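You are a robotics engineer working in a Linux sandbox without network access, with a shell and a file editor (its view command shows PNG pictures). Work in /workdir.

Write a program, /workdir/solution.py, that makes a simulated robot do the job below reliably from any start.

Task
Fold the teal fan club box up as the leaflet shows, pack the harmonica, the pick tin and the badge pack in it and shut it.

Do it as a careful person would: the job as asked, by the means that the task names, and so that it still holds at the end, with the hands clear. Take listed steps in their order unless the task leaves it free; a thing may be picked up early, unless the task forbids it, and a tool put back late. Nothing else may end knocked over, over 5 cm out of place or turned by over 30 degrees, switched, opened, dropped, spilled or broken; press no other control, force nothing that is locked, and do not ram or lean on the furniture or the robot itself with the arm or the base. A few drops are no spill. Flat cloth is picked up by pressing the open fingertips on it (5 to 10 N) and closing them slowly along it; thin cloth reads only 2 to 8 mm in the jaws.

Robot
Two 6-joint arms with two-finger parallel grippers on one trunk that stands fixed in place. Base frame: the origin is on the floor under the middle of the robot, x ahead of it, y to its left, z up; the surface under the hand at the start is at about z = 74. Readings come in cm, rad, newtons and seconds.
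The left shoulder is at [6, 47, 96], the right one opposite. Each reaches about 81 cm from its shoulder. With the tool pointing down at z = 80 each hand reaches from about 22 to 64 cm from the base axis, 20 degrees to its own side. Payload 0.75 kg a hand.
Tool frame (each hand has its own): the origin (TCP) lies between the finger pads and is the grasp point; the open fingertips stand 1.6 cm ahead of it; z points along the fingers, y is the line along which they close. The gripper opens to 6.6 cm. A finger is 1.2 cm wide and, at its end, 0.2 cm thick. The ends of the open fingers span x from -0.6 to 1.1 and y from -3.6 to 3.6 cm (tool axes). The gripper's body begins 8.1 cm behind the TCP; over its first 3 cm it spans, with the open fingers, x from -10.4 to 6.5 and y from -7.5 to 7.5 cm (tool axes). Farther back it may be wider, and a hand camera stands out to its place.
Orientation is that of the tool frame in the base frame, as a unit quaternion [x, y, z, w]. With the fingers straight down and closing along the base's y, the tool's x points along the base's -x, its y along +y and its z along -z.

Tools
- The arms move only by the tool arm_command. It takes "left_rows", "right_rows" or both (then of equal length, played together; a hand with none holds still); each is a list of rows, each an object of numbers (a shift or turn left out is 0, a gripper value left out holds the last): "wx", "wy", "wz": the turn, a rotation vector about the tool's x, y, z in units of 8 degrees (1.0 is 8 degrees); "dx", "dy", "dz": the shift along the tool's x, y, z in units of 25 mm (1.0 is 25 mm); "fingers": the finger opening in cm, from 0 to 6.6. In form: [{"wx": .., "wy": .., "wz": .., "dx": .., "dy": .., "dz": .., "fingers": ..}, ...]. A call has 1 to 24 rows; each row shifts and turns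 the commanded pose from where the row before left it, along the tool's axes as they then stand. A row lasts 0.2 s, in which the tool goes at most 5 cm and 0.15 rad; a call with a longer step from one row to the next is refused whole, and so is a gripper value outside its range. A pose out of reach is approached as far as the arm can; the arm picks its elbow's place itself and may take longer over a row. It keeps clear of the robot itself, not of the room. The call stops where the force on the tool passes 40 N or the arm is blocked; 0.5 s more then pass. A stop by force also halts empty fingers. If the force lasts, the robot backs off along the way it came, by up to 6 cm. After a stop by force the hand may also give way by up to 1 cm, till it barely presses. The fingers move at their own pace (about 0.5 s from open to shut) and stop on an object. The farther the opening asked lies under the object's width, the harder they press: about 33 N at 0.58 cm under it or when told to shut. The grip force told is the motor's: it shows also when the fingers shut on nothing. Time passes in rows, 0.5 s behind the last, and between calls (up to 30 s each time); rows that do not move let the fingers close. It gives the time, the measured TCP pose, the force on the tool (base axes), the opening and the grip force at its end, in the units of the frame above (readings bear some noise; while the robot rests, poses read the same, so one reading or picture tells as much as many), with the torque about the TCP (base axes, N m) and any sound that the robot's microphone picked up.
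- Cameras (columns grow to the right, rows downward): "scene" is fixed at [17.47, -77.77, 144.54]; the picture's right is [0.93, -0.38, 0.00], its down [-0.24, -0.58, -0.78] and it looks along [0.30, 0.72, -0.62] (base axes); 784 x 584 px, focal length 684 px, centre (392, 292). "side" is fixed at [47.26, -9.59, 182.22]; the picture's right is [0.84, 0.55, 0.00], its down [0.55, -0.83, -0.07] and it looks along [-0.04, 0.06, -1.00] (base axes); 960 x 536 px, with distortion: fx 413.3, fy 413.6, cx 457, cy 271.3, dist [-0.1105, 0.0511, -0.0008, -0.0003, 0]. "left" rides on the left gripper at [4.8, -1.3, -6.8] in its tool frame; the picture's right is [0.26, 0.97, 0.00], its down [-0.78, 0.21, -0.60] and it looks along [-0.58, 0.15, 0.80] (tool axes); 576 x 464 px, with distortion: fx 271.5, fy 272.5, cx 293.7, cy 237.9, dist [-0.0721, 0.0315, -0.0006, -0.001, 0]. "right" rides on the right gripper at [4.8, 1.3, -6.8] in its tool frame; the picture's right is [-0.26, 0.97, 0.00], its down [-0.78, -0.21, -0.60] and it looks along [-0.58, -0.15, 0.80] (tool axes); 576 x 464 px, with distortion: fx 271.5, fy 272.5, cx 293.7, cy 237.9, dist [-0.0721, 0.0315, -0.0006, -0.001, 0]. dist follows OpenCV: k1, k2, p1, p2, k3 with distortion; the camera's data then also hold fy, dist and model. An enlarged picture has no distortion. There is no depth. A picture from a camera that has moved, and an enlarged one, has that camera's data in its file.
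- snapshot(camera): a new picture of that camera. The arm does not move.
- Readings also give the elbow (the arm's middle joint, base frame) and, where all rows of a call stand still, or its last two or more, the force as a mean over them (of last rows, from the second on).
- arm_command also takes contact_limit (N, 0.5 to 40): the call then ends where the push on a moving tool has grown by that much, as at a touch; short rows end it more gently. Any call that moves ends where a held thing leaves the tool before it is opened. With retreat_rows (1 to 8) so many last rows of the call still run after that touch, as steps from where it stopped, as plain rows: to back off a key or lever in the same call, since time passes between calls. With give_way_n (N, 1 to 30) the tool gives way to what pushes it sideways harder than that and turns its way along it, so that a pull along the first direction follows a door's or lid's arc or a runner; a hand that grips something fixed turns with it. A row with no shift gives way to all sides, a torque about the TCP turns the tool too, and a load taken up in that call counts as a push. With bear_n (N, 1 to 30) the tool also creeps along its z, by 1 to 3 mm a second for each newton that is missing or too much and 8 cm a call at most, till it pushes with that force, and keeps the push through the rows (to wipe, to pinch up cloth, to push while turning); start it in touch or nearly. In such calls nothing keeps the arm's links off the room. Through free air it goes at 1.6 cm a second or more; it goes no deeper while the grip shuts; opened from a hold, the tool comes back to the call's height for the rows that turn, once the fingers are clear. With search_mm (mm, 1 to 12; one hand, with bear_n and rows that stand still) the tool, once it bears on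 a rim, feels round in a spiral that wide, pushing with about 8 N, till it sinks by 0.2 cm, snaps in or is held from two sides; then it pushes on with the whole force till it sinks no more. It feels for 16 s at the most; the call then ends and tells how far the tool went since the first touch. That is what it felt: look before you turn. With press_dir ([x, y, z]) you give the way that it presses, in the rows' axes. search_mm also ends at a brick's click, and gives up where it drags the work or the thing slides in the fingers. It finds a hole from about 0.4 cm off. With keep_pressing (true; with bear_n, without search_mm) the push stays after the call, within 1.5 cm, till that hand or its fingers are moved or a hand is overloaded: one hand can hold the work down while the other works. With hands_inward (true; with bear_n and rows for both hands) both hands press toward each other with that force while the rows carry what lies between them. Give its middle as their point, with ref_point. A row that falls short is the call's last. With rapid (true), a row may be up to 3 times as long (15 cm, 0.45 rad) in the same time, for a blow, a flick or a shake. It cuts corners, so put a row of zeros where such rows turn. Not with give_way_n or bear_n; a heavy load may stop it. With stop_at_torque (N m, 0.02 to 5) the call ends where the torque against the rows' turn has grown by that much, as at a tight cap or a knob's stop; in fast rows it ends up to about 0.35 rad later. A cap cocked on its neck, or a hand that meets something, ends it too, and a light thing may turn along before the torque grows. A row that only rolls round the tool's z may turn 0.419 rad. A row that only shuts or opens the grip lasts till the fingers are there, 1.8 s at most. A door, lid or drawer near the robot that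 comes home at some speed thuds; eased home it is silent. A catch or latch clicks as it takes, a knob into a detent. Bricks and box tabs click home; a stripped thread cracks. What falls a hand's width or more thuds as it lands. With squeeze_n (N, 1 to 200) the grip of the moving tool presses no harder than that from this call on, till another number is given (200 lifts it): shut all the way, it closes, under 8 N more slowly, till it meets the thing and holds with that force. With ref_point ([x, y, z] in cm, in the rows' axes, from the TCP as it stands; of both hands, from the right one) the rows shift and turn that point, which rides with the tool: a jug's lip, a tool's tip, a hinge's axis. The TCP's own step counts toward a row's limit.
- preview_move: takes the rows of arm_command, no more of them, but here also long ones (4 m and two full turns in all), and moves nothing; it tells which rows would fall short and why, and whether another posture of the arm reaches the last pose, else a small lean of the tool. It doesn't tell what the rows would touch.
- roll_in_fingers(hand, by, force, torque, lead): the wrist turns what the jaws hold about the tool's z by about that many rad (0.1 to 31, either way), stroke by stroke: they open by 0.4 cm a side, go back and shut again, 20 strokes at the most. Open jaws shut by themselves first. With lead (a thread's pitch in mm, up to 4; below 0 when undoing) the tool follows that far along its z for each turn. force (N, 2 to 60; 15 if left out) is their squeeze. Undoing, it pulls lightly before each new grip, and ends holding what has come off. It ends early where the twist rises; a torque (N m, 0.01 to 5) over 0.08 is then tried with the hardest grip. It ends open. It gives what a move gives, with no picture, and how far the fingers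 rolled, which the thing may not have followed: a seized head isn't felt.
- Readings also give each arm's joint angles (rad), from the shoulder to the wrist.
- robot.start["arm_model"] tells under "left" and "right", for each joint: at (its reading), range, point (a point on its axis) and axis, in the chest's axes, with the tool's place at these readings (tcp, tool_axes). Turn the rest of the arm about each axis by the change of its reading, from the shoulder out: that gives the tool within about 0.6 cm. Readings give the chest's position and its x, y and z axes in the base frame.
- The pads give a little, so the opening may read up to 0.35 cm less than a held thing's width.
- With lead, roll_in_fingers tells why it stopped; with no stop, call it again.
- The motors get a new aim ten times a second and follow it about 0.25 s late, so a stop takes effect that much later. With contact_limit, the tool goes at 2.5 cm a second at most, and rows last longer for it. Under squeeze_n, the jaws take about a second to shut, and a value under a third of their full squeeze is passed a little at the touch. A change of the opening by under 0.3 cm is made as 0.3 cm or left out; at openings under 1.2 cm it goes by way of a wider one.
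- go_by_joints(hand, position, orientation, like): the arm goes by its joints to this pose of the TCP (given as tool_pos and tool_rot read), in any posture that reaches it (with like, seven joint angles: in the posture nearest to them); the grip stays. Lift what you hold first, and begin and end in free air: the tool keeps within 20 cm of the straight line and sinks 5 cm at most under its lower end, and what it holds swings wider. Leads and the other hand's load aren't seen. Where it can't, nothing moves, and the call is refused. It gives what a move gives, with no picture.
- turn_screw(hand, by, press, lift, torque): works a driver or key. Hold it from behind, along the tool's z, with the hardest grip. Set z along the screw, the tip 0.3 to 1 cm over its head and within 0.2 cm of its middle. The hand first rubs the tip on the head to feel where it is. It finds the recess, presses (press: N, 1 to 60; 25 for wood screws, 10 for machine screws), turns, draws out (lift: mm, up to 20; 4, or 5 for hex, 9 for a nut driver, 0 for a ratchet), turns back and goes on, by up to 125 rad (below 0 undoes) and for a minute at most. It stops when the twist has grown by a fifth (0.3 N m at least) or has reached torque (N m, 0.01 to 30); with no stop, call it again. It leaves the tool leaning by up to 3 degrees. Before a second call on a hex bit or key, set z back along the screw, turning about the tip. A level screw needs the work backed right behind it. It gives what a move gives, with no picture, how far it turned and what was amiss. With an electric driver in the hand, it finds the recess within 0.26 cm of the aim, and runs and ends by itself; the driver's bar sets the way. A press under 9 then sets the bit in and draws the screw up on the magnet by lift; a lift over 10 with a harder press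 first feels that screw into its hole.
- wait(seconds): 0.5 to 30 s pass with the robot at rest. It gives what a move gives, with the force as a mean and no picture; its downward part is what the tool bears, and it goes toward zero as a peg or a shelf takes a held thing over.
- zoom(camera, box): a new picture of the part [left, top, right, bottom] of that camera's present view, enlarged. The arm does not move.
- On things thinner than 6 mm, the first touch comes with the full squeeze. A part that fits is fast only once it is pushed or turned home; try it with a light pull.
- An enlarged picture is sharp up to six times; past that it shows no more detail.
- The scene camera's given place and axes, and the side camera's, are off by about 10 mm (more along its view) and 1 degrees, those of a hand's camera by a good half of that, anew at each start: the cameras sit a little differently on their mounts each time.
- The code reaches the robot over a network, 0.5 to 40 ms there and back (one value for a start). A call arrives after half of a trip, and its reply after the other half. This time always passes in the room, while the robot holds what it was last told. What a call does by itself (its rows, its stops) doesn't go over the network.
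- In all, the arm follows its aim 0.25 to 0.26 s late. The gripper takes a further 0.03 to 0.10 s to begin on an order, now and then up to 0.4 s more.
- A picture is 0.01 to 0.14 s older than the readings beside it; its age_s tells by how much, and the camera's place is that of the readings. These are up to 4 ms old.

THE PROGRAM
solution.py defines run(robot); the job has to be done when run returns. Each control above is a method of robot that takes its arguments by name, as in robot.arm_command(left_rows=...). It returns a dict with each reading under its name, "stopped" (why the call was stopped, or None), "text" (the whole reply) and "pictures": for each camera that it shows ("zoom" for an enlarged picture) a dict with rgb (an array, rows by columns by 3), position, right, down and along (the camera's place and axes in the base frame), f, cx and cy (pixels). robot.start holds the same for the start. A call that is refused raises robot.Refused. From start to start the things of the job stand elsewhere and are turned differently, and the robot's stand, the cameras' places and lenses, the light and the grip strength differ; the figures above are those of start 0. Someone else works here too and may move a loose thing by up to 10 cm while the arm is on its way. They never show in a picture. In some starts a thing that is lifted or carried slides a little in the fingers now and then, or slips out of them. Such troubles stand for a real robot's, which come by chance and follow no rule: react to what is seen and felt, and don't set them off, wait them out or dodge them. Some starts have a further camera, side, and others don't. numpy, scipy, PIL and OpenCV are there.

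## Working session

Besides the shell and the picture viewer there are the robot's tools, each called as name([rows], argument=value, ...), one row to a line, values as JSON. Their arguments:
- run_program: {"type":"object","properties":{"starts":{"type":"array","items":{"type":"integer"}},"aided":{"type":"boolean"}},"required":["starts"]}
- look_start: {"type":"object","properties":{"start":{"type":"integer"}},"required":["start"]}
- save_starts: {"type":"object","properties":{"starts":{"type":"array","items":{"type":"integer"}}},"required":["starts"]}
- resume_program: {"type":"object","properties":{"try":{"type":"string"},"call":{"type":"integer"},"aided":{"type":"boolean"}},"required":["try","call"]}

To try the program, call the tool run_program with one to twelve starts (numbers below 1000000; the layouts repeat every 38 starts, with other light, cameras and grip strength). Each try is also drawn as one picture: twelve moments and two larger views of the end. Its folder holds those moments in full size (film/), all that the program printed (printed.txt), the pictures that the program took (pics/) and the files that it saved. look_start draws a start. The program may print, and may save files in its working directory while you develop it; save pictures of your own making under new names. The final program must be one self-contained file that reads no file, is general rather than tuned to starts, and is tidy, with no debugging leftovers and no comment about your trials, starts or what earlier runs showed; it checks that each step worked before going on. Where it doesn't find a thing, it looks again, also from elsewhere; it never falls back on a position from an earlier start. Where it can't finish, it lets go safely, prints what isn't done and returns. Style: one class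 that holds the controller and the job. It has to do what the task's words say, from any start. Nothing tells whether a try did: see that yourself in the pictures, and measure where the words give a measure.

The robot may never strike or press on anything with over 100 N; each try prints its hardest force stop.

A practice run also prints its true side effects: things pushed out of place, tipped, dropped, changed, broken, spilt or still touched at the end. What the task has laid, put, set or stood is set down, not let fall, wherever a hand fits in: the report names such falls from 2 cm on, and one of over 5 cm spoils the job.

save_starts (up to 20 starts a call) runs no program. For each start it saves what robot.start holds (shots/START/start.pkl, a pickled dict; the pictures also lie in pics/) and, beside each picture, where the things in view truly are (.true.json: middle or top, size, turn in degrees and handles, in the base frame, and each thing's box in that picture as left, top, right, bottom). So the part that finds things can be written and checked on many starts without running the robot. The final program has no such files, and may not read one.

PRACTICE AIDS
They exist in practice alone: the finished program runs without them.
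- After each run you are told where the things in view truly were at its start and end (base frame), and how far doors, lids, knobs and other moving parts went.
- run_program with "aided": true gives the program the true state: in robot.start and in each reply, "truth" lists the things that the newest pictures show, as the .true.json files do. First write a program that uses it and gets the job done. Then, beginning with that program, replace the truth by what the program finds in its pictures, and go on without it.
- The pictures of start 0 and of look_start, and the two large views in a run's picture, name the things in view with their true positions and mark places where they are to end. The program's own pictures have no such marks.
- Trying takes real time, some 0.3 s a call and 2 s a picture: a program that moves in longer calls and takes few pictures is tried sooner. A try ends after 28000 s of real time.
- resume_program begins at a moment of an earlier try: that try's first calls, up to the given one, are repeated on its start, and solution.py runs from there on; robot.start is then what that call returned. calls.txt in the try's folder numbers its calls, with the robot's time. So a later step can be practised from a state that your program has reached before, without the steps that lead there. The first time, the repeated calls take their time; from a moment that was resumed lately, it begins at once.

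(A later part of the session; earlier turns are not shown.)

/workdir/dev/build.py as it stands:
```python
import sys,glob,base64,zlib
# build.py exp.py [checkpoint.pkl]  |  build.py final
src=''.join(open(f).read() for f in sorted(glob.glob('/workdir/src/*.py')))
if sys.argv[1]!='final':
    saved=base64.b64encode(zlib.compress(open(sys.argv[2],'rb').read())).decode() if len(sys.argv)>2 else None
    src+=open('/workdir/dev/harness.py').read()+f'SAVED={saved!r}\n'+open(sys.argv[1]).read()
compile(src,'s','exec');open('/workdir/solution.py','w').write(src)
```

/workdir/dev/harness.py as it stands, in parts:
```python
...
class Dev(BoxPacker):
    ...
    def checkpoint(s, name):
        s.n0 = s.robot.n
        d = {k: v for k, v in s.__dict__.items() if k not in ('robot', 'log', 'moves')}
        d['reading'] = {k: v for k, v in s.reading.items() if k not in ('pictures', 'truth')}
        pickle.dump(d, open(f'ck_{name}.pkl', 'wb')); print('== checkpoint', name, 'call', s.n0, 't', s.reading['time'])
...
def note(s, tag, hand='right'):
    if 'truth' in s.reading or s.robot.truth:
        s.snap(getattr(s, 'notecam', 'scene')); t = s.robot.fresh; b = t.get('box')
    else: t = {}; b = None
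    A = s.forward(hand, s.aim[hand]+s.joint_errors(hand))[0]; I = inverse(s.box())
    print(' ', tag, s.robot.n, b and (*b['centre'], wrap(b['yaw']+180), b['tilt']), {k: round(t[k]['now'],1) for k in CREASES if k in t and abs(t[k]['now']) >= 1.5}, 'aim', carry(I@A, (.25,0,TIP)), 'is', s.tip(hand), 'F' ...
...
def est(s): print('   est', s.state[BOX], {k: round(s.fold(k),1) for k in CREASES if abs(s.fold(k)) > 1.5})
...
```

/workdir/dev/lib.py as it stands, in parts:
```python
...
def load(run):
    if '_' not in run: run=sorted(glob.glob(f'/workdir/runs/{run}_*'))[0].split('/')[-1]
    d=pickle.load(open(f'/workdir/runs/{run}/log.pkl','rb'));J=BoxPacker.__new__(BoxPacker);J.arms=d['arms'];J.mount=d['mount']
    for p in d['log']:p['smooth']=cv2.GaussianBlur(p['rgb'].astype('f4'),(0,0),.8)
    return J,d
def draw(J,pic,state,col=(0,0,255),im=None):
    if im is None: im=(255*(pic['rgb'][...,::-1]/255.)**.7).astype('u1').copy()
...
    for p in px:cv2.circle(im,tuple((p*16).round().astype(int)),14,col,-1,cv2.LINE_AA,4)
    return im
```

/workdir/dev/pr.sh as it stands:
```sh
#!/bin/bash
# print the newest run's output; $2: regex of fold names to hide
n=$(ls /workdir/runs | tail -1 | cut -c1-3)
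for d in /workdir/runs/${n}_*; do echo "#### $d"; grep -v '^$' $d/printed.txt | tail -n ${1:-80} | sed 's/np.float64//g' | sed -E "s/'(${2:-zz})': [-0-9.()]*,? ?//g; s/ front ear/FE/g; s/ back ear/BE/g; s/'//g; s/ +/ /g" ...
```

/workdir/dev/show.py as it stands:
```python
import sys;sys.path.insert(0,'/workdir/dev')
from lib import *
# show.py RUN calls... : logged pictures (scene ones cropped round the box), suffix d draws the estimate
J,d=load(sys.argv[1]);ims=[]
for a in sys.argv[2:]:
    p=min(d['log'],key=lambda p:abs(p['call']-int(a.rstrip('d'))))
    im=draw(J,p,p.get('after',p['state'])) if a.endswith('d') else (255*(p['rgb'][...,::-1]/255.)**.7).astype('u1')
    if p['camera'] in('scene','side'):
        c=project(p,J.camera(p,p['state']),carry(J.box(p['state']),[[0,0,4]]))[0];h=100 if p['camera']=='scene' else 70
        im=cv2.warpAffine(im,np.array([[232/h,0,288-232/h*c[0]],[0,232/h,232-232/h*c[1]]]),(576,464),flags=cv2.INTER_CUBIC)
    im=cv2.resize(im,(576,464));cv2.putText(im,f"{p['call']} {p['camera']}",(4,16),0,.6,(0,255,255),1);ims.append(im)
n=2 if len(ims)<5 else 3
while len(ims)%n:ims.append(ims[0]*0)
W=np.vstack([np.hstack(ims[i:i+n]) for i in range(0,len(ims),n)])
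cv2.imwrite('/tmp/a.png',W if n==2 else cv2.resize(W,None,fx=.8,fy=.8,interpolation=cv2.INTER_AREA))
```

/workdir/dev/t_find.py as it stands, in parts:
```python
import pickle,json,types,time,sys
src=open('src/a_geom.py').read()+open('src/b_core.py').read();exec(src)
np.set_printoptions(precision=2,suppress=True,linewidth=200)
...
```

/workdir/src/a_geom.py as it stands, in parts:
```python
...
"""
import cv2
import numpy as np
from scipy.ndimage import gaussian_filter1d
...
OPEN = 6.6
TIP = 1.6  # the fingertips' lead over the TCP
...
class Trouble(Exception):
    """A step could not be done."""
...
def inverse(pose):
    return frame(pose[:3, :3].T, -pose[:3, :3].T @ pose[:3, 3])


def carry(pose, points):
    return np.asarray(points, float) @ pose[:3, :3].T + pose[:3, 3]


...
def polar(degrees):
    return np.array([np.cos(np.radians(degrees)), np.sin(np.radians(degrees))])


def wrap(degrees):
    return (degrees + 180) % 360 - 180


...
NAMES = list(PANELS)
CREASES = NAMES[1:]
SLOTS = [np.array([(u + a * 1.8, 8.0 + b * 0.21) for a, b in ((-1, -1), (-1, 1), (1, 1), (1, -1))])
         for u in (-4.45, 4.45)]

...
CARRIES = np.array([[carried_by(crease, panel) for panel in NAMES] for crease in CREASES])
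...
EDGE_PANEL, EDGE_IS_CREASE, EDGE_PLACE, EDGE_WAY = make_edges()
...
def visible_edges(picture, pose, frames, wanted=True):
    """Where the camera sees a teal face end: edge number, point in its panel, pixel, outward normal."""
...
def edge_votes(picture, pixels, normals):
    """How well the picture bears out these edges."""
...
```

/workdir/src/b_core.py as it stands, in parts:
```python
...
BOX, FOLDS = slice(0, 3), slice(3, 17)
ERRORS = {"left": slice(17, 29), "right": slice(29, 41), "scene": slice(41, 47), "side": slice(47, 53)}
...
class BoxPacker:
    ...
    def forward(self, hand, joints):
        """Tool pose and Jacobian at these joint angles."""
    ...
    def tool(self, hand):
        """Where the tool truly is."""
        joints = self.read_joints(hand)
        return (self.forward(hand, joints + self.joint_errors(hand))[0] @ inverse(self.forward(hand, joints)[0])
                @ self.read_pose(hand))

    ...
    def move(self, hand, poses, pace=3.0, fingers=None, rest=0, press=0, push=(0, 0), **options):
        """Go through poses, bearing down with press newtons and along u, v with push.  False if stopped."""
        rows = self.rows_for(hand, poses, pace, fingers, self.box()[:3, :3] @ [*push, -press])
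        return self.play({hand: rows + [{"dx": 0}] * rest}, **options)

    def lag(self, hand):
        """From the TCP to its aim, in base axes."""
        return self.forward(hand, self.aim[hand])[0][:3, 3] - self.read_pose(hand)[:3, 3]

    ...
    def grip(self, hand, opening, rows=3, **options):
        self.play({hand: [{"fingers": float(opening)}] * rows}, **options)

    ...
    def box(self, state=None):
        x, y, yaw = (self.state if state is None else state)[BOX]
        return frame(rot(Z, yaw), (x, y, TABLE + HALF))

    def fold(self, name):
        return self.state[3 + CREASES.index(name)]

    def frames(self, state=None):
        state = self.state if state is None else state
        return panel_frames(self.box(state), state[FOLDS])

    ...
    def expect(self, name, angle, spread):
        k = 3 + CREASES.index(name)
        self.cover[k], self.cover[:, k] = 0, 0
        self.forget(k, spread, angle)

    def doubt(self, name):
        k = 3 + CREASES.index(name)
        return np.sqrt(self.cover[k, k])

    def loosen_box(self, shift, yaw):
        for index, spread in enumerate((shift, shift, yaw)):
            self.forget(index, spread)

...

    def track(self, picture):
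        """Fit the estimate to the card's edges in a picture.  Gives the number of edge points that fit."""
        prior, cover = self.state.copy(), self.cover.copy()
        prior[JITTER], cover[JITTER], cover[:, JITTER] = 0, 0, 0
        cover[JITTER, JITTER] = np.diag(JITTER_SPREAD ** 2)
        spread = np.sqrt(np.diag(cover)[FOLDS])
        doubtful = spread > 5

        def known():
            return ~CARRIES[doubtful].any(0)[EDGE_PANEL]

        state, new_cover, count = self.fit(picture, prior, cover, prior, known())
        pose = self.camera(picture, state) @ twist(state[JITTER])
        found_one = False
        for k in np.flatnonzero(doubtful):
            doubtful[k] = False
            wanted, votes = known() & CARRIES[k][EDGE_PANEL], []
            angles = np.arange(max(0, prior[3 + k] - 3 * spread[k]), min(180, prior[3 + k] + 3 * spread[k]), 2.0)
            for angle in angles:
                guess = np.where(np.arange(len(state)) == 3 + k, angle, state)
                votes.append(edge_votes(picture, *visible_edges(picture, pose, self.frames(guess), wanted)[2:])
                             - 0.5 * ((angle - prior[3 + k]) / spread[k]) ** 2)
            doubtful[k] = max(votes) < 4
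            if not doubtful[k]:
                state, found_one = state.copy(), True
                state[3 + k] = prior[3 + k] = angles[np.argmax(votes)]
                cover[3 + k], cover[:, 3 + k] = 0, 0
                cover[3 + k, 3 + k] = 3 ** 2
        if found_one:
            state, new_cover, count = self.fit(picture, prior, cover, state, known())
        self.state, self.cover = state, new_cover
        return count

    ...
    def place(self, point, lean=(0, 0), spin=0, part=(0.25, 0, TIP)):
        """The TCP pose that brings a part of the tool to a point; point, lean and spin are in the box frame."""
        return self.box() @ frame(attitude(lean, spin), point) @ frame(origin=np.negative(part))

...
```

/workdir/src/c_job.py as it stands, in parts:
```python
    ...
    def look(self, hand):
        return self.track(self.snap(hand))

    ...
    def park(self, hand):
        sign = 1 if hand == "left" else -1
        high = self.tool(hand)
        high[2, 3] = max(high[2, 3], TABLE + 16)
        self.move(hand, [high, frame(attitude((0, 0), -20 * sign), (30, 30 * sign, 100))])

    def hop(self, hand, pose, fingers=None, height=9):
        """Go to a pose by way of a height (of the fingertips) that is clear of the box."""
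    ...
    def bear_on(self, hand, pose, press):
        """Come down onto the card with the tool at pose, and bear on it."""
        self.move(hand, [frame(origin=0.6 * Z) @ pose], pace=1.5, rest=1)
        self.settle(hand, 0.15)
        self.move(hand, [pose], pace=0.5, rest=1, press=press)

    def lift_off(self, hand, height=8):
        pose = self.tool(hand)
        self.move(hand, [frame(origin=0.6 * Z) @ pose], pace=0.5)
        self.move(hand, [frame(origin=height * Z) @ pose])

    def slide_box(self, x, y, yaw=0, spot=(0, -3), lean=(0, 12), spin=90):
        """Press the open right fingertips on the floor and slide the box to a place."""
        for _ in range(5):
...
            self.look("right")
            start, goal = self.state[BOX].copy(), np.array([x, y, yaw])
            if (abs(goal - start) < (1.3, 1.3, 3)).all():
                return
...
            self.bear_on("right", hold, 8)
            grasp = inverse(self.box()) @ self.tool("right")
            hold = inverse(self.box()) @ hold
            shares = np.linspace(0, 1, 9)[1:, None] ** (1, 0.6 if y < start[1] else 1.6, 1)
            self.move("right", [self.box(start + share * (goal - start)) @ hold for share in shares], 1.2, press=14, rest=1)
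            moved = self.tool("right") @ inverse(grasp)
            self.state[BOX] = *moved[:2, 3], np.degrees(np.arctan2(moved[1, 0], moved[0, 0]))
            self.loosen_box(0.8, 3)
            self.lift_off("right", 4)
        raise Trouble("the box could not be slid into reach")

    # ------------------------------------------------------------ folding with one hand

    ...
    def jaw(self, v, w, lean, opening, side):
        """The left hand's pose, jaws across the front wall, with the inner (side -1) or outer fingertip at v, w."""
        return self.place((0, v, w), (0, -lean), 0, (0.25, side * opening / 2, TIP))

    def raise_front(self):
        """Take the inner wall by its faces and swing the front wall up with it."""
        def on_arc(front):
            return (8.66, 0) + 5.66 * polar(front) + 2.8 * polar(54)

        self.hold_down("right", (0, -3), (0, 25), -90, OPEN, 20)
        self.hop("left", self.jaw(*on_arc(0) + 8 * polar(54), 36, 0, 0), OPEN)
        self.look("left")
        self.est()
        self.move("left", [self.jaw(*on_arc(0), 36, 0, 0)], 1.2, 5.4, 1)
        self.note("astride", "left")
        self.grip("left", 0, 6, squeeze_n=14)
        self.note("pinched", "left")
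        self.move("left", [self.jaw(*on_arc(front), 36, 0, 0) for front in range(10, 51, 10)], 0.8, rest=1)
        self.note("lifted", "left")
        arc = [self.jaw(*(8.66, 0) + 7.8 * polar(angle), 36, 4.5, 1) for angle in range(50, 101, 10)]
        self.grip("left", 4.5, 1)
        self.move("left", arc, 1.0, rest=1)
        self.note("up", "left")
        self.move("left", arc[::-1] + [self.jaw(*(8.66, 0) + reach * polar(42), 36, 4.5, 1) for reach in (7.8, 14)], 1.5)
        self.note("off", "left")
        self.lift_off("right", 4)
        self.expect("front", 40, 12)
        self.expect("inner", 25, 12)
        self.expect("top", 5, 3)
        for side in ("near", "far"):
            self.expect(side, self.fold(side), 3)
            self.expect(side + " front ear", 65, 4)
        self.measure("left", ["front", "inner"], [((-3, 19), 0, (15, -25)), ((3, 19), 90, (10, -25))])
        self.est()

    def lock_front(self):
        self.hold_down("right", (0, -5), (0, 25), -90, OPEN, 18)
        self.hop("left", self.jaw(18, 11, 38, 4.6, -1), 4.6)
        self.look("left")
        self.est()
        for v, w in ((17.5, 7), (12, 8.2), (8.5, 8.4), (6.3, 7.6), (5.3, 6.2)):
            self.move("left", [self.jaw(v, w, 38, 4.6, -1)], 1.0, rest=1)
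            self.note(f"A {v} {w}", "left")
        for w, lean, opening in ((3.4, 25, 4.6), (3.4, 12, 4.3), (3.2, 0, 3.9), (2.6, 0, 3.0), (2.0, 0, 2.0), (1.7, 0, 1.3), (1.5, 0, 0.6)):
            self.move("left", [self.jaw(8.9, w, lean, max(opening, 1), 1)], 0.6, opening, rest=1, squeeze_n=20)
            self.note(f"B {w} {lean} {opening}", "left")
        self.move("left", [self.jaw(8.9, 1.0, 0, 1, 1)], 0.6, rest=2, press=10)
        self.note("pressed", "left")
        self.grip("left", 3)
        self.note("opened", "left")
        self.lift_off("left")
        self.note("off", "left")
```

```bash
cd /workdir; dev/pr.sh 60 '[a-z]* back ear' | grep -v '^ \(closed\|rolled\)'
```

```text
#### /workdir/runs/030_start2
 rest 295 (34.6, -20.6, 74.2, 0.0, 0) {inner: 2.2, near: 55.5, nearFE: 58.2, far: 59.1, farFE: 59.6, } aim [ 1.32 17.24 0.17] is [ 1.38 16.83 0.11] F [-6. -9. 18.] w 6.33 2.5
 rest 304 (34.7, -20.6, 74.2, 0.0, 0) {inner: 17.1, near: 55.5, nearFE: 58.2, far: 59.1, farFE: 59.5, } aim [ 1.48 17.14 0.17] is [ 1.45 17.09 0.18] F [-3. -5. 14.] w 5.85 0.1
 rest 313 (34.8, -20.3, 74.2, 0.0, 0) {inner: 25.5, near: 55.5, nearFE: 58.1, far: 59.1, farFE: 59.5, } aim [ 1.56 17.28 0.17] is [ 1.55 17.05 0.14] F [-4. -7. 14.] w 5.4 0.4
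 lifted 320 (34.7, -20.6, 74.2, 0.0, 0) {inner: 25.5, near: 55.5, nearFE: 58.1, far: 59.1, farFE: 59.5, } aim [ 1.28 10.45 10.99] is [ 1.39 10.41 10.84] F [ 8. 8. -1.] w 6.59 0.1
 rest 335 (34.5, -20.6, 74.2, -1.0, 0) {inner: 37.9, near: 55.5, nearFE: 58.0, far: 59.1, farFE: 59.3, } aim [ 1.59 16.99 0.17] is [ 1.69 16.54 0.13] F [-6. -8. 15.] w 5.22 1.4
 lifted 342 (34.5, -20.7, 74.2, -1.0, 0) {inner: 37.8, near: 55.5, nearFE: 58.0, far: 59.1, farFE: 59.3, } aim [ 1.45 10.52 11. ] is [ 1.48 10.54 10.93] F [ 6. 8. -2.] w 6.55 0.0
 est [ 35.37 -20.57 -1.28] {inner: (35.5), near: (55.9), nearFE: (58.9), far: (59.9), farFE: (59.8), }
== checkpoint inner call 342 t 442.1
 est [ 35.24 -20.58 -1.15] {inner: (38.9), near: (55.8), nearFE: (58.9), far: (59.9), farFE: (59.8), }
 astride 350 (34.6, -20.7, 74.1, -1.0, 0) {inner: 37.8, near: 55.5, nearFE: 58.0, far: 59.1, farFE: 59.3, } aim [ 0. 15.97 2.27] is [ 0.03 16.02 2.3 ] F [-3. 4. 3.] w 5.4 0.0
 pinched 352 (34.6, -20.7, 74.1, -1.0, 0) {front: 2.6, top: 2.7, inner: 46.7, near: 55.5, nearFE: 58.0, far: 59.1, farFE: 59.3, } aim [ 0. 15.97 2.27] is [ 0.07 15.83 2.37] F [0. 1. 1.] w 0.22 13.5
 lifted 354 (34.5, -20.5, 74.1, -1.0, 0) {front: 36.4, inner: 21.3, near: 55.5, nearFE: 58.0, far: 59.1, farFE: 59.3, } aim [-0. 13.94 6.6 ] is [-0.13 14.61 5.62] F [-4. 6. -2.] w 0.22 14.3
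 up 357 (34.5, -20.5, 74.1, -1.0, 0) {front: 65.9, top: 9.6, inner: 69.6, near: 55.2, nearFE: 87.4, far: 59.1, farFE: 84.4, } aim [-0. 5.49 9. ] is [0.7 5.89 8.96] F [-7. 12. 3.] w 4.51 0.0
 off 359 (34.5, -20.5, 74.1, -1.0, 0) {front: 30.4, inner: 38.0, near: 55.8, nearFE: 59.2, far: 59.9, farFE: 59.9, } aim [ 0. 17.24 10.69] is [-0.01 17.35 10.72] F [ 5. -8. -3.] w 4.51 0.0
 est [ 35.25 -20.56 -1.12] {front: (42.1), top: (7.0), inner: (8.0), near: (55.1), nearFE: (58.8), far: (59.4), farFE: (60.4), }
 STOPPED call 371 stopped in row 13 (right hand): the force on the tool passed its limit at 40 N (the readings are from after the stop); the commanded pose is now the measured one
 slid 392 (35.6, -11.1, 74.1, -2.0, 0) {front: 27.2, inner: 37.0, near: 55.8, nearFE: 57.8, far: 59.9, farFE: 58.7, } aim [ 0.11 -3.2 7. ] is [ 0.18 -3.3 7.12] F [ 0. -0. -4.] w 6.55 0.1
== checkpoint front call 392 t 508.1
 est [ 36.22 -10.97 -1.42] {front: (43.7), top: (5.7), inner: (6.2), near: (55.2), nearFE: (58.8), far: (60.0), farFE: (60.3), }
 A 17.5 7 401 (35.6, -11.0, 74.1, -2.0, 0) {front: 27.2, inner: 37.0, near: 55.8, nearFE: 57.8, far: 59.9, farFE: 58.6, } aim [-0. 19.31 5.58] is [ 0.16 19.38 5.11] F [-4. 4. 3.] w 4.59 0.1
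 A 12 8.2 403 (35.6, -11.0, 74.1, -2.0, 0) {front: 34.1, top: 6.8, inner: 66.1, near: 55.8, nearFE: 57.8, far: 59.9, farFE: 58.6, } aim [ 0. 13.81 6.78] is [ 0.13 13.9 6.44] F [-5. 5. 4.] w 4.62 0.2
 A 8.5 8.4 405 (35.6, -11.0, 74.1, -2.0, 0) {front: 54.7, top: 8.8, inner: 72.3, near: 55.7, nearFE: 76.3, far: 59.8, farFE: 73.8, } aim [ 0. 10.31 6.98] is [ 0.16 10.35 6.71] F [-5. 6. 3.] w 4.59 0.4
 A 6.3 7.6 407 (35.6, -11.0, 74.1, -2.0, 0) {front: 77.7, top: 6.2, inner: 58.5, near: 56.0, nearFE: 91.3, far: 60.1, farFE: 88.6, } aim [0. 8.11 6.18] is [0.9 7.97 7.09] F [-4. 8. 14.] w 4.51 0.0
 A 5.3 6.2 409 (35.6, -11.0, 74.1, -2.0, 0) {front: 96.7, top: 2.0, inner: 41.9, near: 57.1, nearFE: 109.0, far: 61.2, farFE: 108.1, } aim [0. 7.11 4.78] is [1.12 6.27 7.19] F [-3. 5. 19.] w 4.4 0.0
 B 3.4 25 4.6 411 (35.6, -11.0, 74.1, -2.0, 0) {front: 99.2, top: 2.6, inner: 51.0, near: 59.0, nearFE: 116.8, far: 62.6, farFE: 115.6, } aim [-0. 6.82 4.37] is [1.18 5.75 6.78] F [-2. 3. 17.] w 4.4 0.1
 B 3.4 12 4.3 413 (35.6, -11.0, 74.1, -2.0, 0) {front: 99.5, top: 4.8, inner: 61.3, near: 61.5, nearFE: 124.5, far: 65.4, farFE: 122.6, } aim [-0. 6.8 3.85] is [1.18 5.47 6.31] F [ 0. 1. 15.] w 4.44 0.2
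 B 3.2 0 3.9 415 (35.6, -11.0, 74.1, -2.0, 0) {front: 101.8, top: 7.4, inner: 61.0, near: 64.1, nearFE: 131.1, far: 67.8, farFE: 128.9, } aim [-0. 6.95 3.2 ] is [1.17 5.44 6.31] F [ 1. -1. 18.] w 4.07 3.5
 B 2.6 0 3.0 417 (35.6, -11.0, 74.1, -2.0, 0) {front: 97.2, top: 7.6, inner: 66.4, near: 63.8, nearFE: 127.0, far: 67.3, farFE: 124.5, } aim [-0. 7.4 2.6] is [1.05 5.57 6.33] F [ 9. -14. 13.] w 3.11 3.9
 B 2.0 0 2.0 419 (35.6, -11.0, 74.1, -2.0, 0) {front: 92.8, top: 7.6, inner: 69.3, near: 62.2, nearFE: 121.4, far: 66.0, farFE: 118.6, } aim [-0. 7.9 2. ] is [1.06 5.61 6.49] F [ 9. -16. 20.] w 2.15 4.4
 B 1.7 0 1.3 421 (35.6, -11.0, 74.1, -2.0, 0) {front: 89.0, top: 7.6, inner: 71.2, near: 61.1, nearFE: 116.5, far: 65.1, farFE: 113.7, } aim [-0. 8.25 1.7 ] is [1.09 5.66 6.67] F [ 8. -15. 20.] w 1.44 5.0
 B 1.5 0 0.6 423 (35.6, -11.0, 74.1, -1.0, 0) {front: 86.9, top: 7.6, inner: 72.6, near: 60.8, nearFE: 114.2, far: 64.8, farFE: 111.2, } aim [-0. 8.4 1.5] is [1.05 5.61 6.72] F [ 10. -18. 22.] w 0.89 5.2
 pressed 425 (35.6, -11.0, 74.1, -1.0, 0) {front: 93.1, top: 7.6, inner: 72.9, near: 64.2, nearFE: 125.7, far: 68.0, farFE: 122.2, } aim [-0. 8.4 1. ] is [1.09 5.15 6.32] F [ 0. -2. 39.] w 0.78 1.8
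 STOPPED call 426 stopped in row 1 (left hand): the force on the tool passed its limit at 48 N (the readings are from after the stop); the commanded pose is now the measured one
 opened 427 (35.6, -10.9, 74.1, -1.0, 0) {front: 90.3, top: 8.0, inner: 70.7, near: 62.4, nearFE: 118.7, far: 66.6, farFE: 115.1, } aim [1.01 4.73 6.55] is [1.02 4.71 6.62] F [ 2. -3. 1.] w 2.44 0.0
 off 430 (35.6, -10.9, 74.1, -1.0, 0) {front: 56.0, inner: 39.0, near: 60.5, nearFE: 72.8, far: 65.5, farFE: 72.3, } aim [ 1.02 4.71 14.62] is [ 1.15 5.09 13.75] F [-6. 8. -1.] w 0.96 0.1
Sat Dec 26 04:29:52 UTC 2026
```

```bash
cd /workdir; cat dev/lib.py dev/replay.py; python3 dev/show.py 030_start2 365d 398d 407 415
```

```text
import pickle,json,types,time,sys,glob
exec(''.join(open(f).read() for f in sorted(glob.glob('/workdir/src/*.py'))))
np.set_printoptions(precision=2,suppress=True,linewidth=220)
def load(run):
    if '_' not in run: run=sorted(glob.glob(f'/workdir/runs/{run}_*'))[0].split('/')[-1]
    d=pickle.load(open(f'/workdir/runs/{run}/log.pkl','rb'));J=BoxPacker.__new__(BoxPacker);J.arms=d['arms'];J.mount=d['mount']
    for p in d['log']:p['smooth']=cv2.GaussianBlur(p['rgb'].astype('f4'),(0,0),.8)
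    return J,d
def draw(J,pic,state,col=(0,0,255),im=None):
    if im is None: im=(255*(pic['rgb'][...,::-1]/255.)**.7).astype('u1').copy()
    F=J.frames(state);i,l,px,n=visible_edges(pic,J.camera(pic,state),F)
    for p in px:cv2.circle(im,tuple((p*16).round().astype(int)),14,col,-1,cv2.LINE_AA,4)
    return im
import sys;sys.path.insert(0,'/workdir/dev')
from lib import *
# replay all tracked pictures of runs in sequence with current tracker
J=None
for run in sys.argv[1:]:
    K,d=load(run)
    for p in d['log']:
        if 'after' not in p: continue
        if J is None: J=K;J.state,J.cover=p['state'].copy(),p['cover'].copy()
        else:
            keep=np.r_[17:59]
            J.state[:17]=p['state'][:17]
            for k in range(17):
                if p['cover'][k,k]>1.3*last[k,k]: J.cover[k,k]+=p['cover'][k,k]
        t=time.time();n=J.track(p);last=np.diag(np.minimum(np.diag(J.cover)*0+np.diag(p['cover']),np.diag(p['cover'])))
        b=p['truth'].get('box');T=p['truth']
        print(p['call'],p['camera'],p['n'],n,p['after'][:3],J.state[:3],b and (b['centre'][:2],wrap(b['yaw']+180)),{k:(round(J.fold(k),1),round(T[k]['now'],1)) for k in CREASES if k in T and (T[k]['now']>2 or abs(J.fold(k))>2)},round(time.time()-t,1))
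```

View /tmp/a.png

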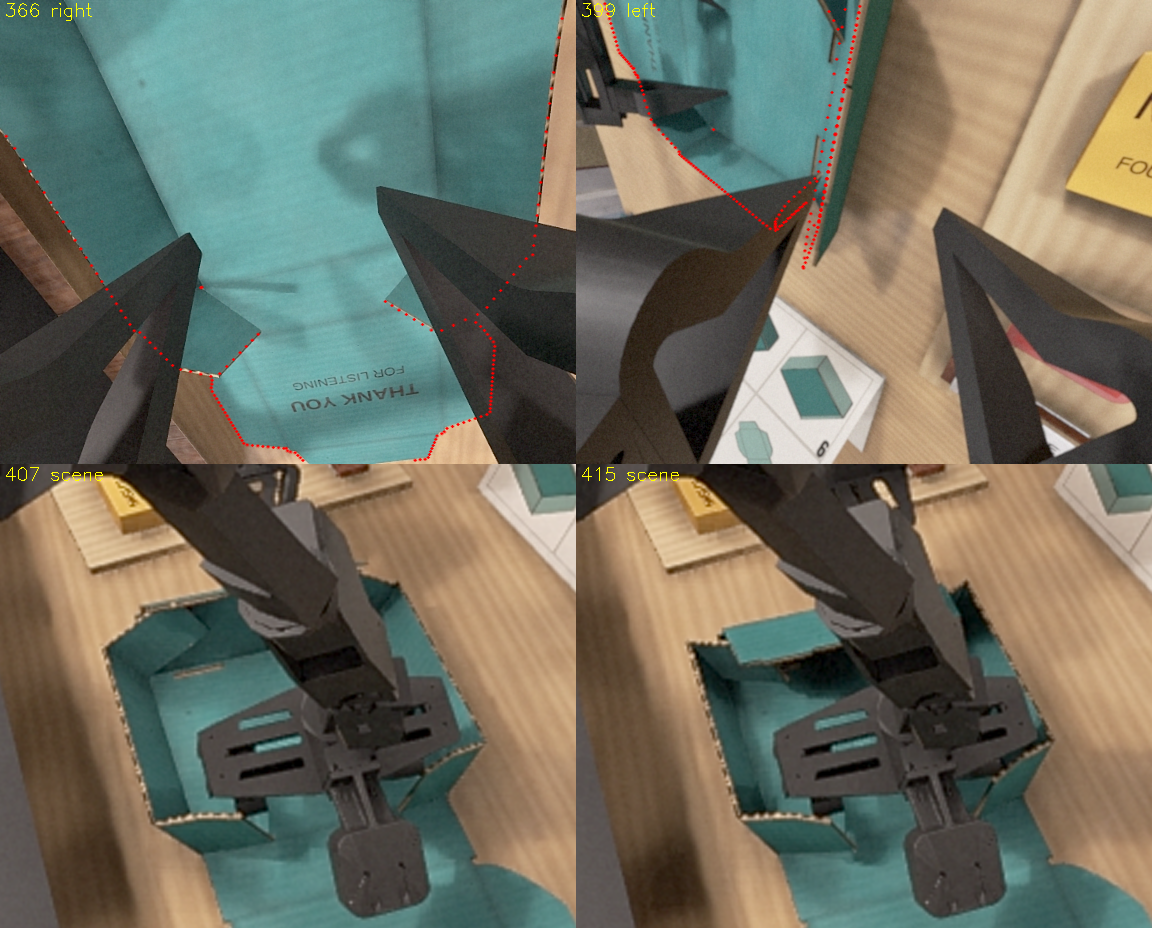

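```bash
cd /workdir; python3 - <<'E'
s=open('src/b_core.py').read()
a=s.index("        found_one = False\n");b=s.index("        if found_one:")
s=s[:a]+'''        found_one = False
        for k, name in enumerate(CREASES):
            if not doubtful[k] or CARRIES[:k, k + 1][doubtful[:k]].any():
                continue
            group = [k] + [n for n in range(k + 1, len(CREASES)) if doubtful[n] and CREASES[n] == SEARCHED_WITH.get(name)]
            doubtful[group] = False
            angles, votes = self.search_folds(picture, pose, state, group, spread[group], known() & CARRIES[k][EDGE_PANEL])
            doubtful[group] = votes < 4 * len(group) ** 2
            if not doubtful[k]:
                state, found_one, entries = state.copy(), True, np.add(group, 3)
                state[entries] = prior[entries] = angles
                cover[entries], cover[:, entries] = 0, 0
                cover[entries, entries] = 3 ** 2
'''+s[b:]
a=s.index("    def track(")
s=s[:a]+'''    def search_folds(self, picture, pose, state, group, spreads, wanted):
        """The angles of a group of creases that the picture bears out best, and their votes."""
        entries, step = np.add(group, 3), 1.0 + len(group)
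        ranges = [np.arange(max(0, middle - 3 * spread), min(180, middle + 3 * spread), step)
                  for middle, spread in zip(state[entries], spreads)]
        best, guess = (None, -np.inf), state.copy()
        for angles in itertools.product(*ranges):
            guess[entries] = angles
            votes = edge_votes(picture, *visible_edges(picture, pose, self.frames(guess), wanted)[2:])
            votes -= 0.5 * (((guess - state)[entries] / spreads) ** 2).sum()
            if votes > best[1]:
                best = angles, votes
        return best

'''+s[a:]
open('src/b_core.py','w').write(s)
s=open('src/a_geom.py').read()
s=s.replace("import cv2\n","import itertools\n\nimport cv2\n",1).replace("CREASES = NAMES[1:]\n",'CREASES = NAMES[1:]\nSEARCHED_WITH = {"front": "inner", "back": "lid"}\n')
open('src/a_geom.py','w').write(s)
E
cat > dev/retrack.py <<'E'
import sys;sys.path.insert(0,'/workdir/dev')
from lib import *
# retrack.py RUN call [name:mean:spread ...]
J,d=load(sys.argv[1]);ims=[]
for c in sys.argv[2].split(','):
    p=min(d['log'],key=lambda p:abs(p['call']-int(c)))
    J.state,J.cover=p['state'].copy(),p['cover'].copy()
    for a in sys.argv[3:]:
        n,m,s=a.split(':');J.expect(n,float(m),float(s))
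    t=time.time();n=J.track(p)
    print(p['call'],p['camera'],n,J.state[:3],{k:(round(float(J.fold(k)),1),round(float(J.doubt(k)),1),k in p['truth'] and round(p['truth'][k]['now'])) for k in CREASES if abs(J.fold(k))>2},round(time.time()-t,1))
    ims.append(cv2.resize(draw(J,p,J.state),(576,464)))
cv2.imwrite('/tmp/a.png',np.hstack(ims))
E
python3 dev/retrack.py 030 362,359,366 front:40:12 inner:25:12
```

```text
363 left 161 [ 35.25 -20.56  -1.09] {'front': (30.7, 0.5, 30), 'top': (5.5, 2.2, 1), 'inner': (33.2, 2.0, 38), 'near': (55.2, 1.4, 56), 'near front ear': (58.8, 0.7, 59), 'near back ear': (67.9, 0.3, 66), 'far': (59.6, 1.0, 60), 'far front ear': (60.4, 0.5, 60), 'far back ear': (71.3, 0.5, 69)} 1.7
359 scene 223 [ 35.27 -20.56  -1.07] {'front': (21.3, 1.8, 30), 'inner': (30.6, 2.9, 38), 'near': (55.8, 0.3, 56), 'near front ear': (58.9, 0.2, 59), 'near back ear': (67.8, 0.3, 66), 'far': (60.1, 0.3, 60), 'far front ear': (59.8, 0.2, 60), 'far back ear': (71.0, 0.5, 69)} 1.6
366 right 96 [ 35.25 -20.54  -1.02] {'front': (40.0, 12.0, 30), 'top': (7.0, 2.7, 1), 'inner': (25.0, 12.0, 38), 'near': (54.7, 0.8, 56), 'near front ear': (59.0, 0.6, 59), 'near back ear': (68.0, 0.3, 66), 'far': (60.4, 0.8, 60), 'far front ear': (60.3, 0.5, 60), 'far back ear': (71.3, 0.5, 69)} 0.6
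```

```bash
cd /workdir; python3 - <<'E'
s=open('src/c_job.py').read()
a=s.index("        self.move(\"left\", [self.jaw(*on_arc(front), 36, 0, 0) for front in range(10, 51, 10)]");b=s.index("        self.lift_off(\"right\", 4)\n        self.expect(\"front\"")
s=s[:a]+'''        self.move("left", [self.jaw(*on_arc(front), 36, 0, 0) for front in range(10, 61, 10)], 0.8, rest=1)
        self.note("lifted", "left")
        arc = [self.jaw(*(8.66, 0) + 4.2 * polar(angle), 36, OPEN, 1) for angle in range(45, 106, 10)]
        self.move("left", [self.jaw(*(8.66, 0) + 7.8 * polar(50), 36, OPEN, 1)], 1.2, OPEN)
        self.move("left", arc, 1.0, rest=1)
        self.note("up", "left")
        self.move("left", arc[::-1] + [self.jaw(*(8.66, 0) + 15 * polar(45), 36, OPEN, 1)], 1.5)
        self.note("off", "left")
'''+s[b:]
s=s.replace('self.expect("front", 40, 12)','self.expect("front", 45, 12)').replace('self.expect("inner", 25, 12)','self.expect("inner", 32, 10)').replace('self.expect("top", 5, 3)','self.expect("top", 2, 2)')
a=s.index("        self.hop(\"left\", self.jaw(18, 11");b=s.index("            self.move(\"left\", [self.jaw(8.9, w, lean")
s=s[:a]+'''        self.hop("left", self.jaw(20, 7, 42, 5.3, 1), 5.3)
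        self.look("left")
        self.est()
        for v, w in ((19.5, 4.2), (14, 3.9), (12.5, 3.7), (11, 3.4), (8.95, 3.2)):
            self.move("left", [self.jaw(v, w, 42, 5.3, 1)], 1.0, rest=1)
            self.note(f"A {v} {w}", "left")
        for w, lean, opening in ((3.2, 28, 4.7), (3.2, 14, 4.3), (3.2, 0, 3.9), (2.6, 0, 3.0), (2.0, 0, 2.0), (1.7, 0, 1.3), (1.5, 0, 0.6)):
'''+s[b:]
s=s.replace('''            self.note(f"B {w} {lean} {opening}", "left")
''','''            self.note(f"B {w} {lean} {opening}", "left")
            if self.lag("left")[2] < -1.6:
                raise Trouble("jam")
''')
open('src/c_job.py','w').write(s)
E
cat > dev/e10.py <<'E'
def experiment(j):
    j.raise_front()
    j.park('left')
    j.slide_box(35,-10,spin=-90);j.note('slid')
    j.checkpoint('front')
    j.lock_front()
E
python3 dev/build.py dev/e10.py runs/030_start2/ck_inner.pkl; python3 dev/mock.py 2
```

```text
== checkpoint front call 371 t 43.8
MOCK call 378 after slid hands/stand/table/card/items [99.    9.06  4.65  2.06  0.93]
MOCK call 379 after A 19.5 4.2 hands/stand/table/card/items [99.    9.06  4.65  2.06  0.76]
MOCK call 382 after A 11 3.4 hands/stand/table/card/items [99.    9.06  4.65  0.27  3.17]
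MOCK call 383 after A 8.95 3.2 hands/stand/table/card/items [99.    9.06  4.65  0.1   4.37]
MOCK call 384 after B 3.2 28 4.7 hands/stand/table/card/items [99.    9.06  4.65  0.71  6.5 ]
MOCK call 390 after B 1.5 0 0.6 hands/stand/table/card/items [ 3.83  9.06  4.65  0.82 22.1 ]
ok 393 72
```

resume_program(try="030_start2", call=342, aided=true)

```text
start 2: the program ran to its end; ended at 534 s after 72 calls; force stops 2, the hardest at 40 N; side effects: none; picture: runs/031_start2/film.png
truly, at the start (base frame, cm): teal fan club box middle [39.8, -9.8, 74.1], turned 174.0 degrees; harmonica middle [49.1, 19.6, 75.8], turned 95.0 degrees; teal fan club box inside top [39.8, -9.9, 74.3], turned 174.0 degrees; pick tin middle [41.1, 18.8, 75.8], turned 95.0 degrees; badge pack middle [31.6, 18.0, 75.9], turned 95.0 degrees; teal fan club box right side middle [29.2, -8.7, 74.1], turned to -0.0 degrees (shut 90.0, open 0.0); teal fan club box right front ear middle [30.3, 2.5, 74.1], turned to -0.0 degrees (shut 90.0, open 0.0); teal fan club box right back ear middle [28.1, -19.8, 74.1], turned to 0.0 degrees (shut 90.0, open 0.0); picking board middle [39.6, 18.7, 74.4], turned 95.0 degrees; teal fan club box front wall middle [40.9, 1.3, 74.1], turned to -0.0 degrees (shut 90.0, open 0.0); teal fan club box back wall middle [38.7, -20.9, 74.1], turned to -0.0 degrees (shut 90.0, open 0.0); teal fan club box wall top middle [41.2, 4.2, 74.1], turned to -0.0 degrees (shut 90.0, open 0.0); teal fan club box inner wall middle [41.5, 7.0, 74.1], turned to 0.0 degrees (shut 90.0, open 0.0); teal fan club box left side middle [50.4, -10.8, 74.1], turned to -0.0 degrees (shut 90.0, open 0.0); teal fan club box right lid wing middle [28.0, -30.9, 74.1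], turned to 0.0 degrees (shut 90.0, open 0.0); teal fan club box left front ear middle [51.5, 0.4, 74.1], turned to -0.0 degrees (shut 90.0, open 0.0)
truly, at the end (base frame, cm): teal fan club box middle [35.7, -11.0, 74.1], turned 178.0 degrees; harmonica middle [49.1, 19.6, 75.8], turned 95.0 degrees; teal fan club box inside top [35.7, -11.1, 74.3], turned 178.0 degrees; pick tin middle [41.1, 18.8, 75.8], turned 95.0 degrees; badge pack middle [31.6, 18.0, 75.9], turned 95.0 degrees; teal fan club box back wall middle [35.3, -22.1, 74.2], turned to 0.0 degrees (shut 90.0, open 0.0); teal fan club box left back ear middle [42.6, -20.5, 77.6], turned to 68.9 degrees (shut 90.0, open 0.0); teal fan club box right back ear middle [27.9, -20.2, 77.7], turned to 66.2 degrees (shut 90.0, open 0.0); teal fan club box right side middle [26.1, -10.7, 76.2], turned to 55.0 degrees (shut 90.0, open 0.0); teal fan club box left side middle [45.1, -11.3, 76.3], turned to 59.0 degrees (shut 90.0, open 0.0); teal fan club box front wall middle [36.0, -0.4, 75.9], turned to 42.5 degrees (shut 90.0, open 0.0); teal fan club box left front ear middle [43.3, -1.4, 77.6], turned to 58.7 degrees (shut 90.0, open 0.0); teal fan club box right front ear middle [28.4, -0.8, 77.6], turned to 57.7 degrees (shut 90.0, open 0.0); teal fan club box wall top middle [36.1, 1.6, 77.8], turned to 0.3 degrees (shut 90.0, open 0.0); teal fan club box inner wall middle [36.1, 2.5, 80.4], turned to 31.8 degrees (shut 90.0, open 0.0); teal fan club box lid middle [35.0, -32.8, 74.2], turned to -0.0 degrees (shut 90.0, open 0.0)
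truly, parts that move: teal fan club box right side turns from 90 (shut) to 0 (open) degrees: -0 at the start, -0 to 55.5 on the way, 55 at the end; teal fan club box right front ear turns from 90 (shut) to 0 (open) degrees: -0 at the start, -0 to 104.8 on the way, 57.7 at the end; teal fan club box right back ear turns from 90 (shut) to 0 (open) degrees: 0 at the start, 0 to 66.7 on the way, 66.2 at the end; teal fan club box front wall turns from 90 (shut) to 0 (open) degrees: -0 at the start, -0.7 to 96.2 on the way, 42.5 at the end; teal fan club box back wall turns from 90 (shut) to 0 (open) degrees: -0 at the start, -0 to 0.3 on the way, 0 at the end; teal fan club box wall top turns from 90 (shut) to 0 (open) degrees: -0 at the start, -2.4 to 11.4 on the way, 0.3 at the end; teal fan club box inner wall turns from 90 (shut) to 0 (open) degrees: 0 at the start, 0 to 79 on the way, 31.8 at the end; teal fan club box left side turns from 90 (shut) to 0 (open) degrees: -0 at the start, -0 to 59.1 on the way, 59 at the end
```

```bash
cd /workdir; dev/pr.sh 60 '[a-z]* back ear' | grep -v '^ \(closed\|rolled\)'
```

```text
#### /workdir/runs/031_start2
 est [ 35.22 -20.59 -1.19] {inner: (38.8), near: (55.8), nearFE: (58.9), far: (59.9), farFE: (59.8), }
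 astride 354 (34.6, -20.7, 74.1, -1.0, 0) {inner: 37.8, near: 55.5, nearFE: 58.0, far: 59.1, farFE: 59.3, } aim [ 0. 15.97 2.27] is [-0.02 16.12 2.03] F [-4. 6. 4.] w 5.4 0.0
 pinched 356 (34.6, -20.7, 74.1, -1.0, 0) {front: 2.0, top: 2.6, inner: 47.1, near: 55.5, nearFE: 58.0, far: 59.1, farFE: 59.3, } aim [ 0. 15.97 2.27] is [ 0.11 15.79 2.22] F [-1. 1. 1.] w 0.22 13.9
 lifted 358 (34.5, -20.5, 74.1, -1.0, 0) {front: 47.7, top: -1.6, inner: 13.4, near: 55.2, nearFE: 60.6, far: 58.9, farFE: 62.7, } aim [-0. 13.14 7.17] is [-0.16 13.75 6.42] F [-7. 12. 0.] w 0.26 14.7
 up 361 (34.8, -20.9, 74.1, -2.0, 0) {front: 96.2, inner: 31.8, near: 55.0, nearFE: 104.8, far: 59.0, farFE: 104.3, } aim [-0. 4.9 6. ] is [1.67 5.25 7.68] F [-5. 11. 10.] w 6.51 0.0
 off 363 (34.8, -20.8, 74.1, -2.0, 0) {front: 46.5, inner: 31.8, near: 55.0, nearFE: 59.4, far: 59.0, farFE: 61.8, } aim [ 0. 16.6 12.55] is [-0.04 16.64 12.64] F [ 7. -8. -2.] w 6.59 0.2
 est [ 35.22 -20.6 -1.26] {front: (48.0), top: (2.6), inner: (27.4), near: (55.8), nearFE: (65.0), far: (58.6), farFE: (62.3), }
 STOPPED call 373 stopped in row 5 (right hand): the force on the tool passed its limit at 40 N (the readings are from after the stop); the commanded pose is now the measured one
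 STOPPED call 382 stopped in row 10 (right hand): the force on the tool passed its limit at 40 N (the readings are from after the stop); the commanded pose is now the measured one
Traceback (most recent call last):
 File "solution.py", line 1064, in run
 try: experiment(j)
 ~~~~~~~~~~^^^
 File "solution.py", line 1080, in experiment
 j.slide_box(35,-10,spin=-90);j.note(slid)
 ~~~~~~~~~~~^^^^^^^^^^^^^^^^^
 File "solution.py", line 811, in slide_box
 raise Trouble("the box could not be slid into reach")
<run_path>.Trouble: the box could not be slid into reach
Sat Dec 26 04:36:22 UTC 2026
```

```bash
cd /workdir; cat > dev/moves.py <<'E'
import sys;sys.path.insert(0,'/workdir/dev')
from lib import *
J,d=load(sys.argv[1]);a,b=map(int,sys.argv[2:4])
L={p['call']:p for p in d['log']};st=d['log'][0]['state']
ev=sorted([(m[0],0,m) for m in d['moves']]+[(p['call'],1,p) for p in d['log']],key=lambda e:e[:2])
for c,k,m in ev:
    if k: st=m.get('after',m['state'])
    if not a<=c<=b: continue
    if k:
        t=m['truth'].get('box');print(c,m['camera'],m.get('n'),'est',st[:3],t and (t['centre'],wrap(t['yaw']+180)))
    else:
        h=m[1];e=st[ERRORS[h]][:6];A=J.forward(h,m[2]+e)[0];T=J.forward(h,m[4]+e)[0]
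        print(c,h,'aim',carry(A,(.25,0,TIP)),'is',carry(T,(.25,0,TIP)),'F',np.round(m[7][:3]))
E
python3 dev/moves.py 031 366 414
```

```text
366 left aim [32.61 -1.54 85.15] is [32.61 -1.55 85.52] F [ 2. -8. -3.]
367 left 133 est [ 35.22 -20.6   -1.26] ([34.8, -20.8, 74.1], -2.0)
368 left aim [29.77 30.09 98.4 ] is [29.53 30.19 98.57] F [ 4. -3.  0.]
369 right aim [ 35.15 -23.6   81.15] is [ 35.08 -23.74  81.05] F [1. 0. 2.]
370 right 86 est [ 35.24 -20.62  -1.3 ] ([34.8, -20.8, 74.1], -2.0)
371 right aim [ 35.17 -23.62  75.  ] is [ 35.12 -23.61  75.05] F [1. 0. 3.]
372 right aim [ 35.17 -23.62  74.4 ] is [ 34.85 -23.84  74.27] F [-3. -3. 15.]
373 right aim [ 35.35 -22.99  74.34] is [ 35.35 -22.99  74.34] F [-2. -1.  5.]
374 right aim [ 35.36 -23.02  74.91] is [ 35.23 -23.08  74.83] F [ 4.  3. -5.]
375 right aim [ 35.36 -23.02  78.31] is [ 35.13 -23.17  78.3 ] F [-0.  1. -4.]
376 right aim [ 35.63 -22.83  81.15] is [ 35.4  -23.16  81.12] F [-1.  0. -5.]
377 right 102 est [ 35.86 -19.97  -1.92] ([35.3, -20.1, 74.1], -2.0)
378 right aim [ 35.76 -22.96  75.  ] is [ 35.73 -23.06  74.87] F [-2. -0.  2.]
379 right aim [ 35.76 -22.96  75.  ] is [ 35.59 -23.13  74.93] F [ 1.  1. -4.]
380 right aim [ 35.76 -22.96  75.  ] is [ 35.68 -22.96  75.01] F [-0.  0. -3.]
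381 right aim [ 35.75 -22.97  74.4 ] is [ 35.54 -23.17  74.26] F [-8. -6. 20.]
382 right aim [ 36.16 -19.    74.28] is [ 36.16 -19.    74.28] F [1. 1. 5.]
383 right aim [ 36.21 -18.99  74.92] is [ 36.35 -18.88  74.92] F [ 4.  4. -4.]
384 right aim [ 36.21 -18.99  78.32] is [ 36.04 -19.1   78.14] F [ 0.  1. -4.]
385 right aim [ 36.41 -18.79  81.15] is [ 36.07 -19.23  80.93] F [-0. -0. -5.]
386 right 104 est [ 36.57 -15.9   -2.47] ([36.0, -16.0, 74.1], -3.0)
387 right aim [ 36.44 -18.9   75.  ] is [ 36.38 -19.14  74.98] F [1. 0. 3.]
388 right aim [ 36.44 -18.9   75.  ] is [ 36.25 -19.15  74.79] F [-3. -3.  2.]
389 right aim [ 36.44 -18.9   75.  ] is [ 36.31 -18.98  74.86] F [-0. -1. -5.]
390 right aim [ 36.44 -18.9   75.  ] is [ 36.44 -18.86  75.03] F [ 1. -0. -2.]
391 right aim [ 36.44 -18.9   74.4 ] is [ 36.42 -18.92  74.38] F [-3. -4. 14.]
392 right aim [ 35.  -13.   74.4] is [ 36.43 -14.69  74.33] F [ -3. -13.  24.]
393 right aim [ 36.48 -14.7   74.94] is [ 36.5  -14.58  75.04] F [ 4.  4. -4.]
394 right aim [ 36.48 -14.7   78.34] is [ 36.45 -14.54  78.39] F [-0.  0. -5.]
395 right aim [ 36.56 -14.67  81.15] is [ 36.48 -14.55  81.23] F [-1.  0. -5.]
396 right 108 est [ 36.56 -11.35  -1.92] ([35.9, -11.5, 74.1], -2.0)
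397 right aim [ 36.46 -14.35  75.  ] is [ 36.45 -14.5   74.82] F [-2. -2.  2.]
398 right aim [ 36.46 -14.35  75.  ] is [ 36.58 -14.19  75.04] F [ 5.  4. -4.]
399 right aim [ 36.46 -14.35  75.  ] is [ 36.5  -14.18  75.05] F [ 5.  5. -5.]
400 right aim [ 36.46 -14.35  75.  ] is [ 36.43 -14.27  75.03] F [ 4.  4. -4.]
401 right aim [ 36.46 -14.35  74.4 ] is [ 36.2  -14.54  74.33] F [-2. -1. 14.]
402 right aim [ 35.  -13.   74.4] is [ 36.24 -14.55  74.32] F [ -4. -13.  22.]
403 right aim [ 36.24 -14.52  74.95] is [ 36.08 -14.47  74.94] F [ 4.  4. -4.]
404 right aim [ 36.25 -14.52  78.35] is [ 36.05 -14.58  78.37] F [-2. -1. -5.]
405 right aim [ 36.46 -14.3   81.15] is [ 36.31 -14.38  81.15] F [-0. -1. -5.]
406 right 108 est [ 36.36 -11.02  -1.62] ([35.7, -11.1, 74.1], -2.0)
407 right aim [ 36.27 -14.02  75.  ] is [ 36.36 -14.06  75.19] F [1. 0. 2.]
408 right aim [ 36.27 -14.02  75.  ] is [ 36.13 -13.98  75.07] F [-4. -4.  2.]
409 right aim [ 36.27 -14.02  75.  ] is [ 36.11 -14.02  74.89] F [-4. -3.  2.]
410 right aim [ 36.27 -14.02  75.  ] is [ 36.31 -13.97  75.  ] F [-0.  1. -4.]
411 right aim [ 36.27 -14.02  74.4 ] is [ 36.19 -14.02  74.33] F [-4. -7. 16.]
412 right aim [ 35.  -13.   74.4] is [ 36.13 -14.05  74.38] F [ 2. -5. 12.]
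413 right aim [ 36.16 -14.04  74.97] is [ 36.23 -13.93  75.06] F [ 2.  3. -5.]
414 right aim [ 36.16 -14.03  78.37] is [ 36.23 -13.99  78.3 ] F [-1. -1. -4.]
```

```bash
cd /workdir; python3 - <<'E'
s=open('src/c_job.py').read()
a=s.index("    def slide_box(");b=s.index("    # ------------------------------------------------------------ folding with one hand")
s=s[:a]+'''    def slide_box(self, x, y, yaw=0, spot=(0, -3), lean=(0, 6), spin=90):
        """Press the open right fingertips on the floor and slide the box to a place."""
        goal = np.array([x, y, yaw])
        for attempt in range(8):
            self.hop("right", self.place((*spot, 7), lean, spin), OPEN)
            self.look("right")
            start = self.state[BOX].copy()
            if (abs(goal - start) < np.multiply((0.9, 0.9, 2.5), 1 + attempt / 6)).all():
                return
            hold = self.place((*spot, 0.25), lean, spin)
            self.bear_on("right", hold, 8)
            grasp, hold = inverse(self.box()) @ self.tool("right"), inverse(self.box()) @ hold
            shares = np.linspace(0, 1, 9)[1:, None] ** (1, 0.6 if y < start[1] else 1.6, 1)
            way = (goal - start)[:2] @ self.box()[:2, :2]
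            self.move("right", [self.box(start + share * (goal - start)) @ hold for share in shares], 1.0,
                      press=12, push=6 * way / max(1, np.linalg.norm(way)), rest=1)
            moved = self.tool("right") @ inverse(grasp)
            self.state[BOX] = *moved[:2, 3], np.degrees(np.arctan2(moved[1, 0], moved[0, 0]))
            self.loosen_box(0.8, 3)
            self.lift_off("right", 4)
        raise Trouble("the box could not be slid into reach")

'''+s[b:]
s=s.replace('''        arc = [self.jaw(*(8.66, 0) + 4.2 * polar(angle), 36, OPEN, 1) for angle in range(45, 106, 10)]
        self.move("left", [self.jaw(*(8.66, 0) + 7.8 * polar(50), 36, OPEN, 1)], 1.2, OPEN)
''','''        arc = [self.jaw(*(8.66, 0) + 4.0 * polar(angle), 36, OPEN, 1) for angle in range(15, 106, 10)]
        self.grip("left", 3, 1)
        self.move("left", [self.jaw(v, w, 36, OPEN, 1) for v, w in ((17.5, 4), (17, 1.4), (14.5, 0.8))], 1.2, OPEN)
        self.note("under", "left")
''').replace("arc[::-1] + [self.jaw(*(8.66, 0) + 15 * polar(45), 36, OPEN, 1)]","arc[:1:-1] + [self.jaw(*(8.66, 0) + 16 * polar(42), 36, OPEN, 1)]")
open('src/c_job.py','w').write(s)
E
python3 dev/build.py dev/e10.py runs/030_start2/ck_inner.pkl; python3 dev/mock.py 2 | tail -1
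```

```text
ok 394 75
```

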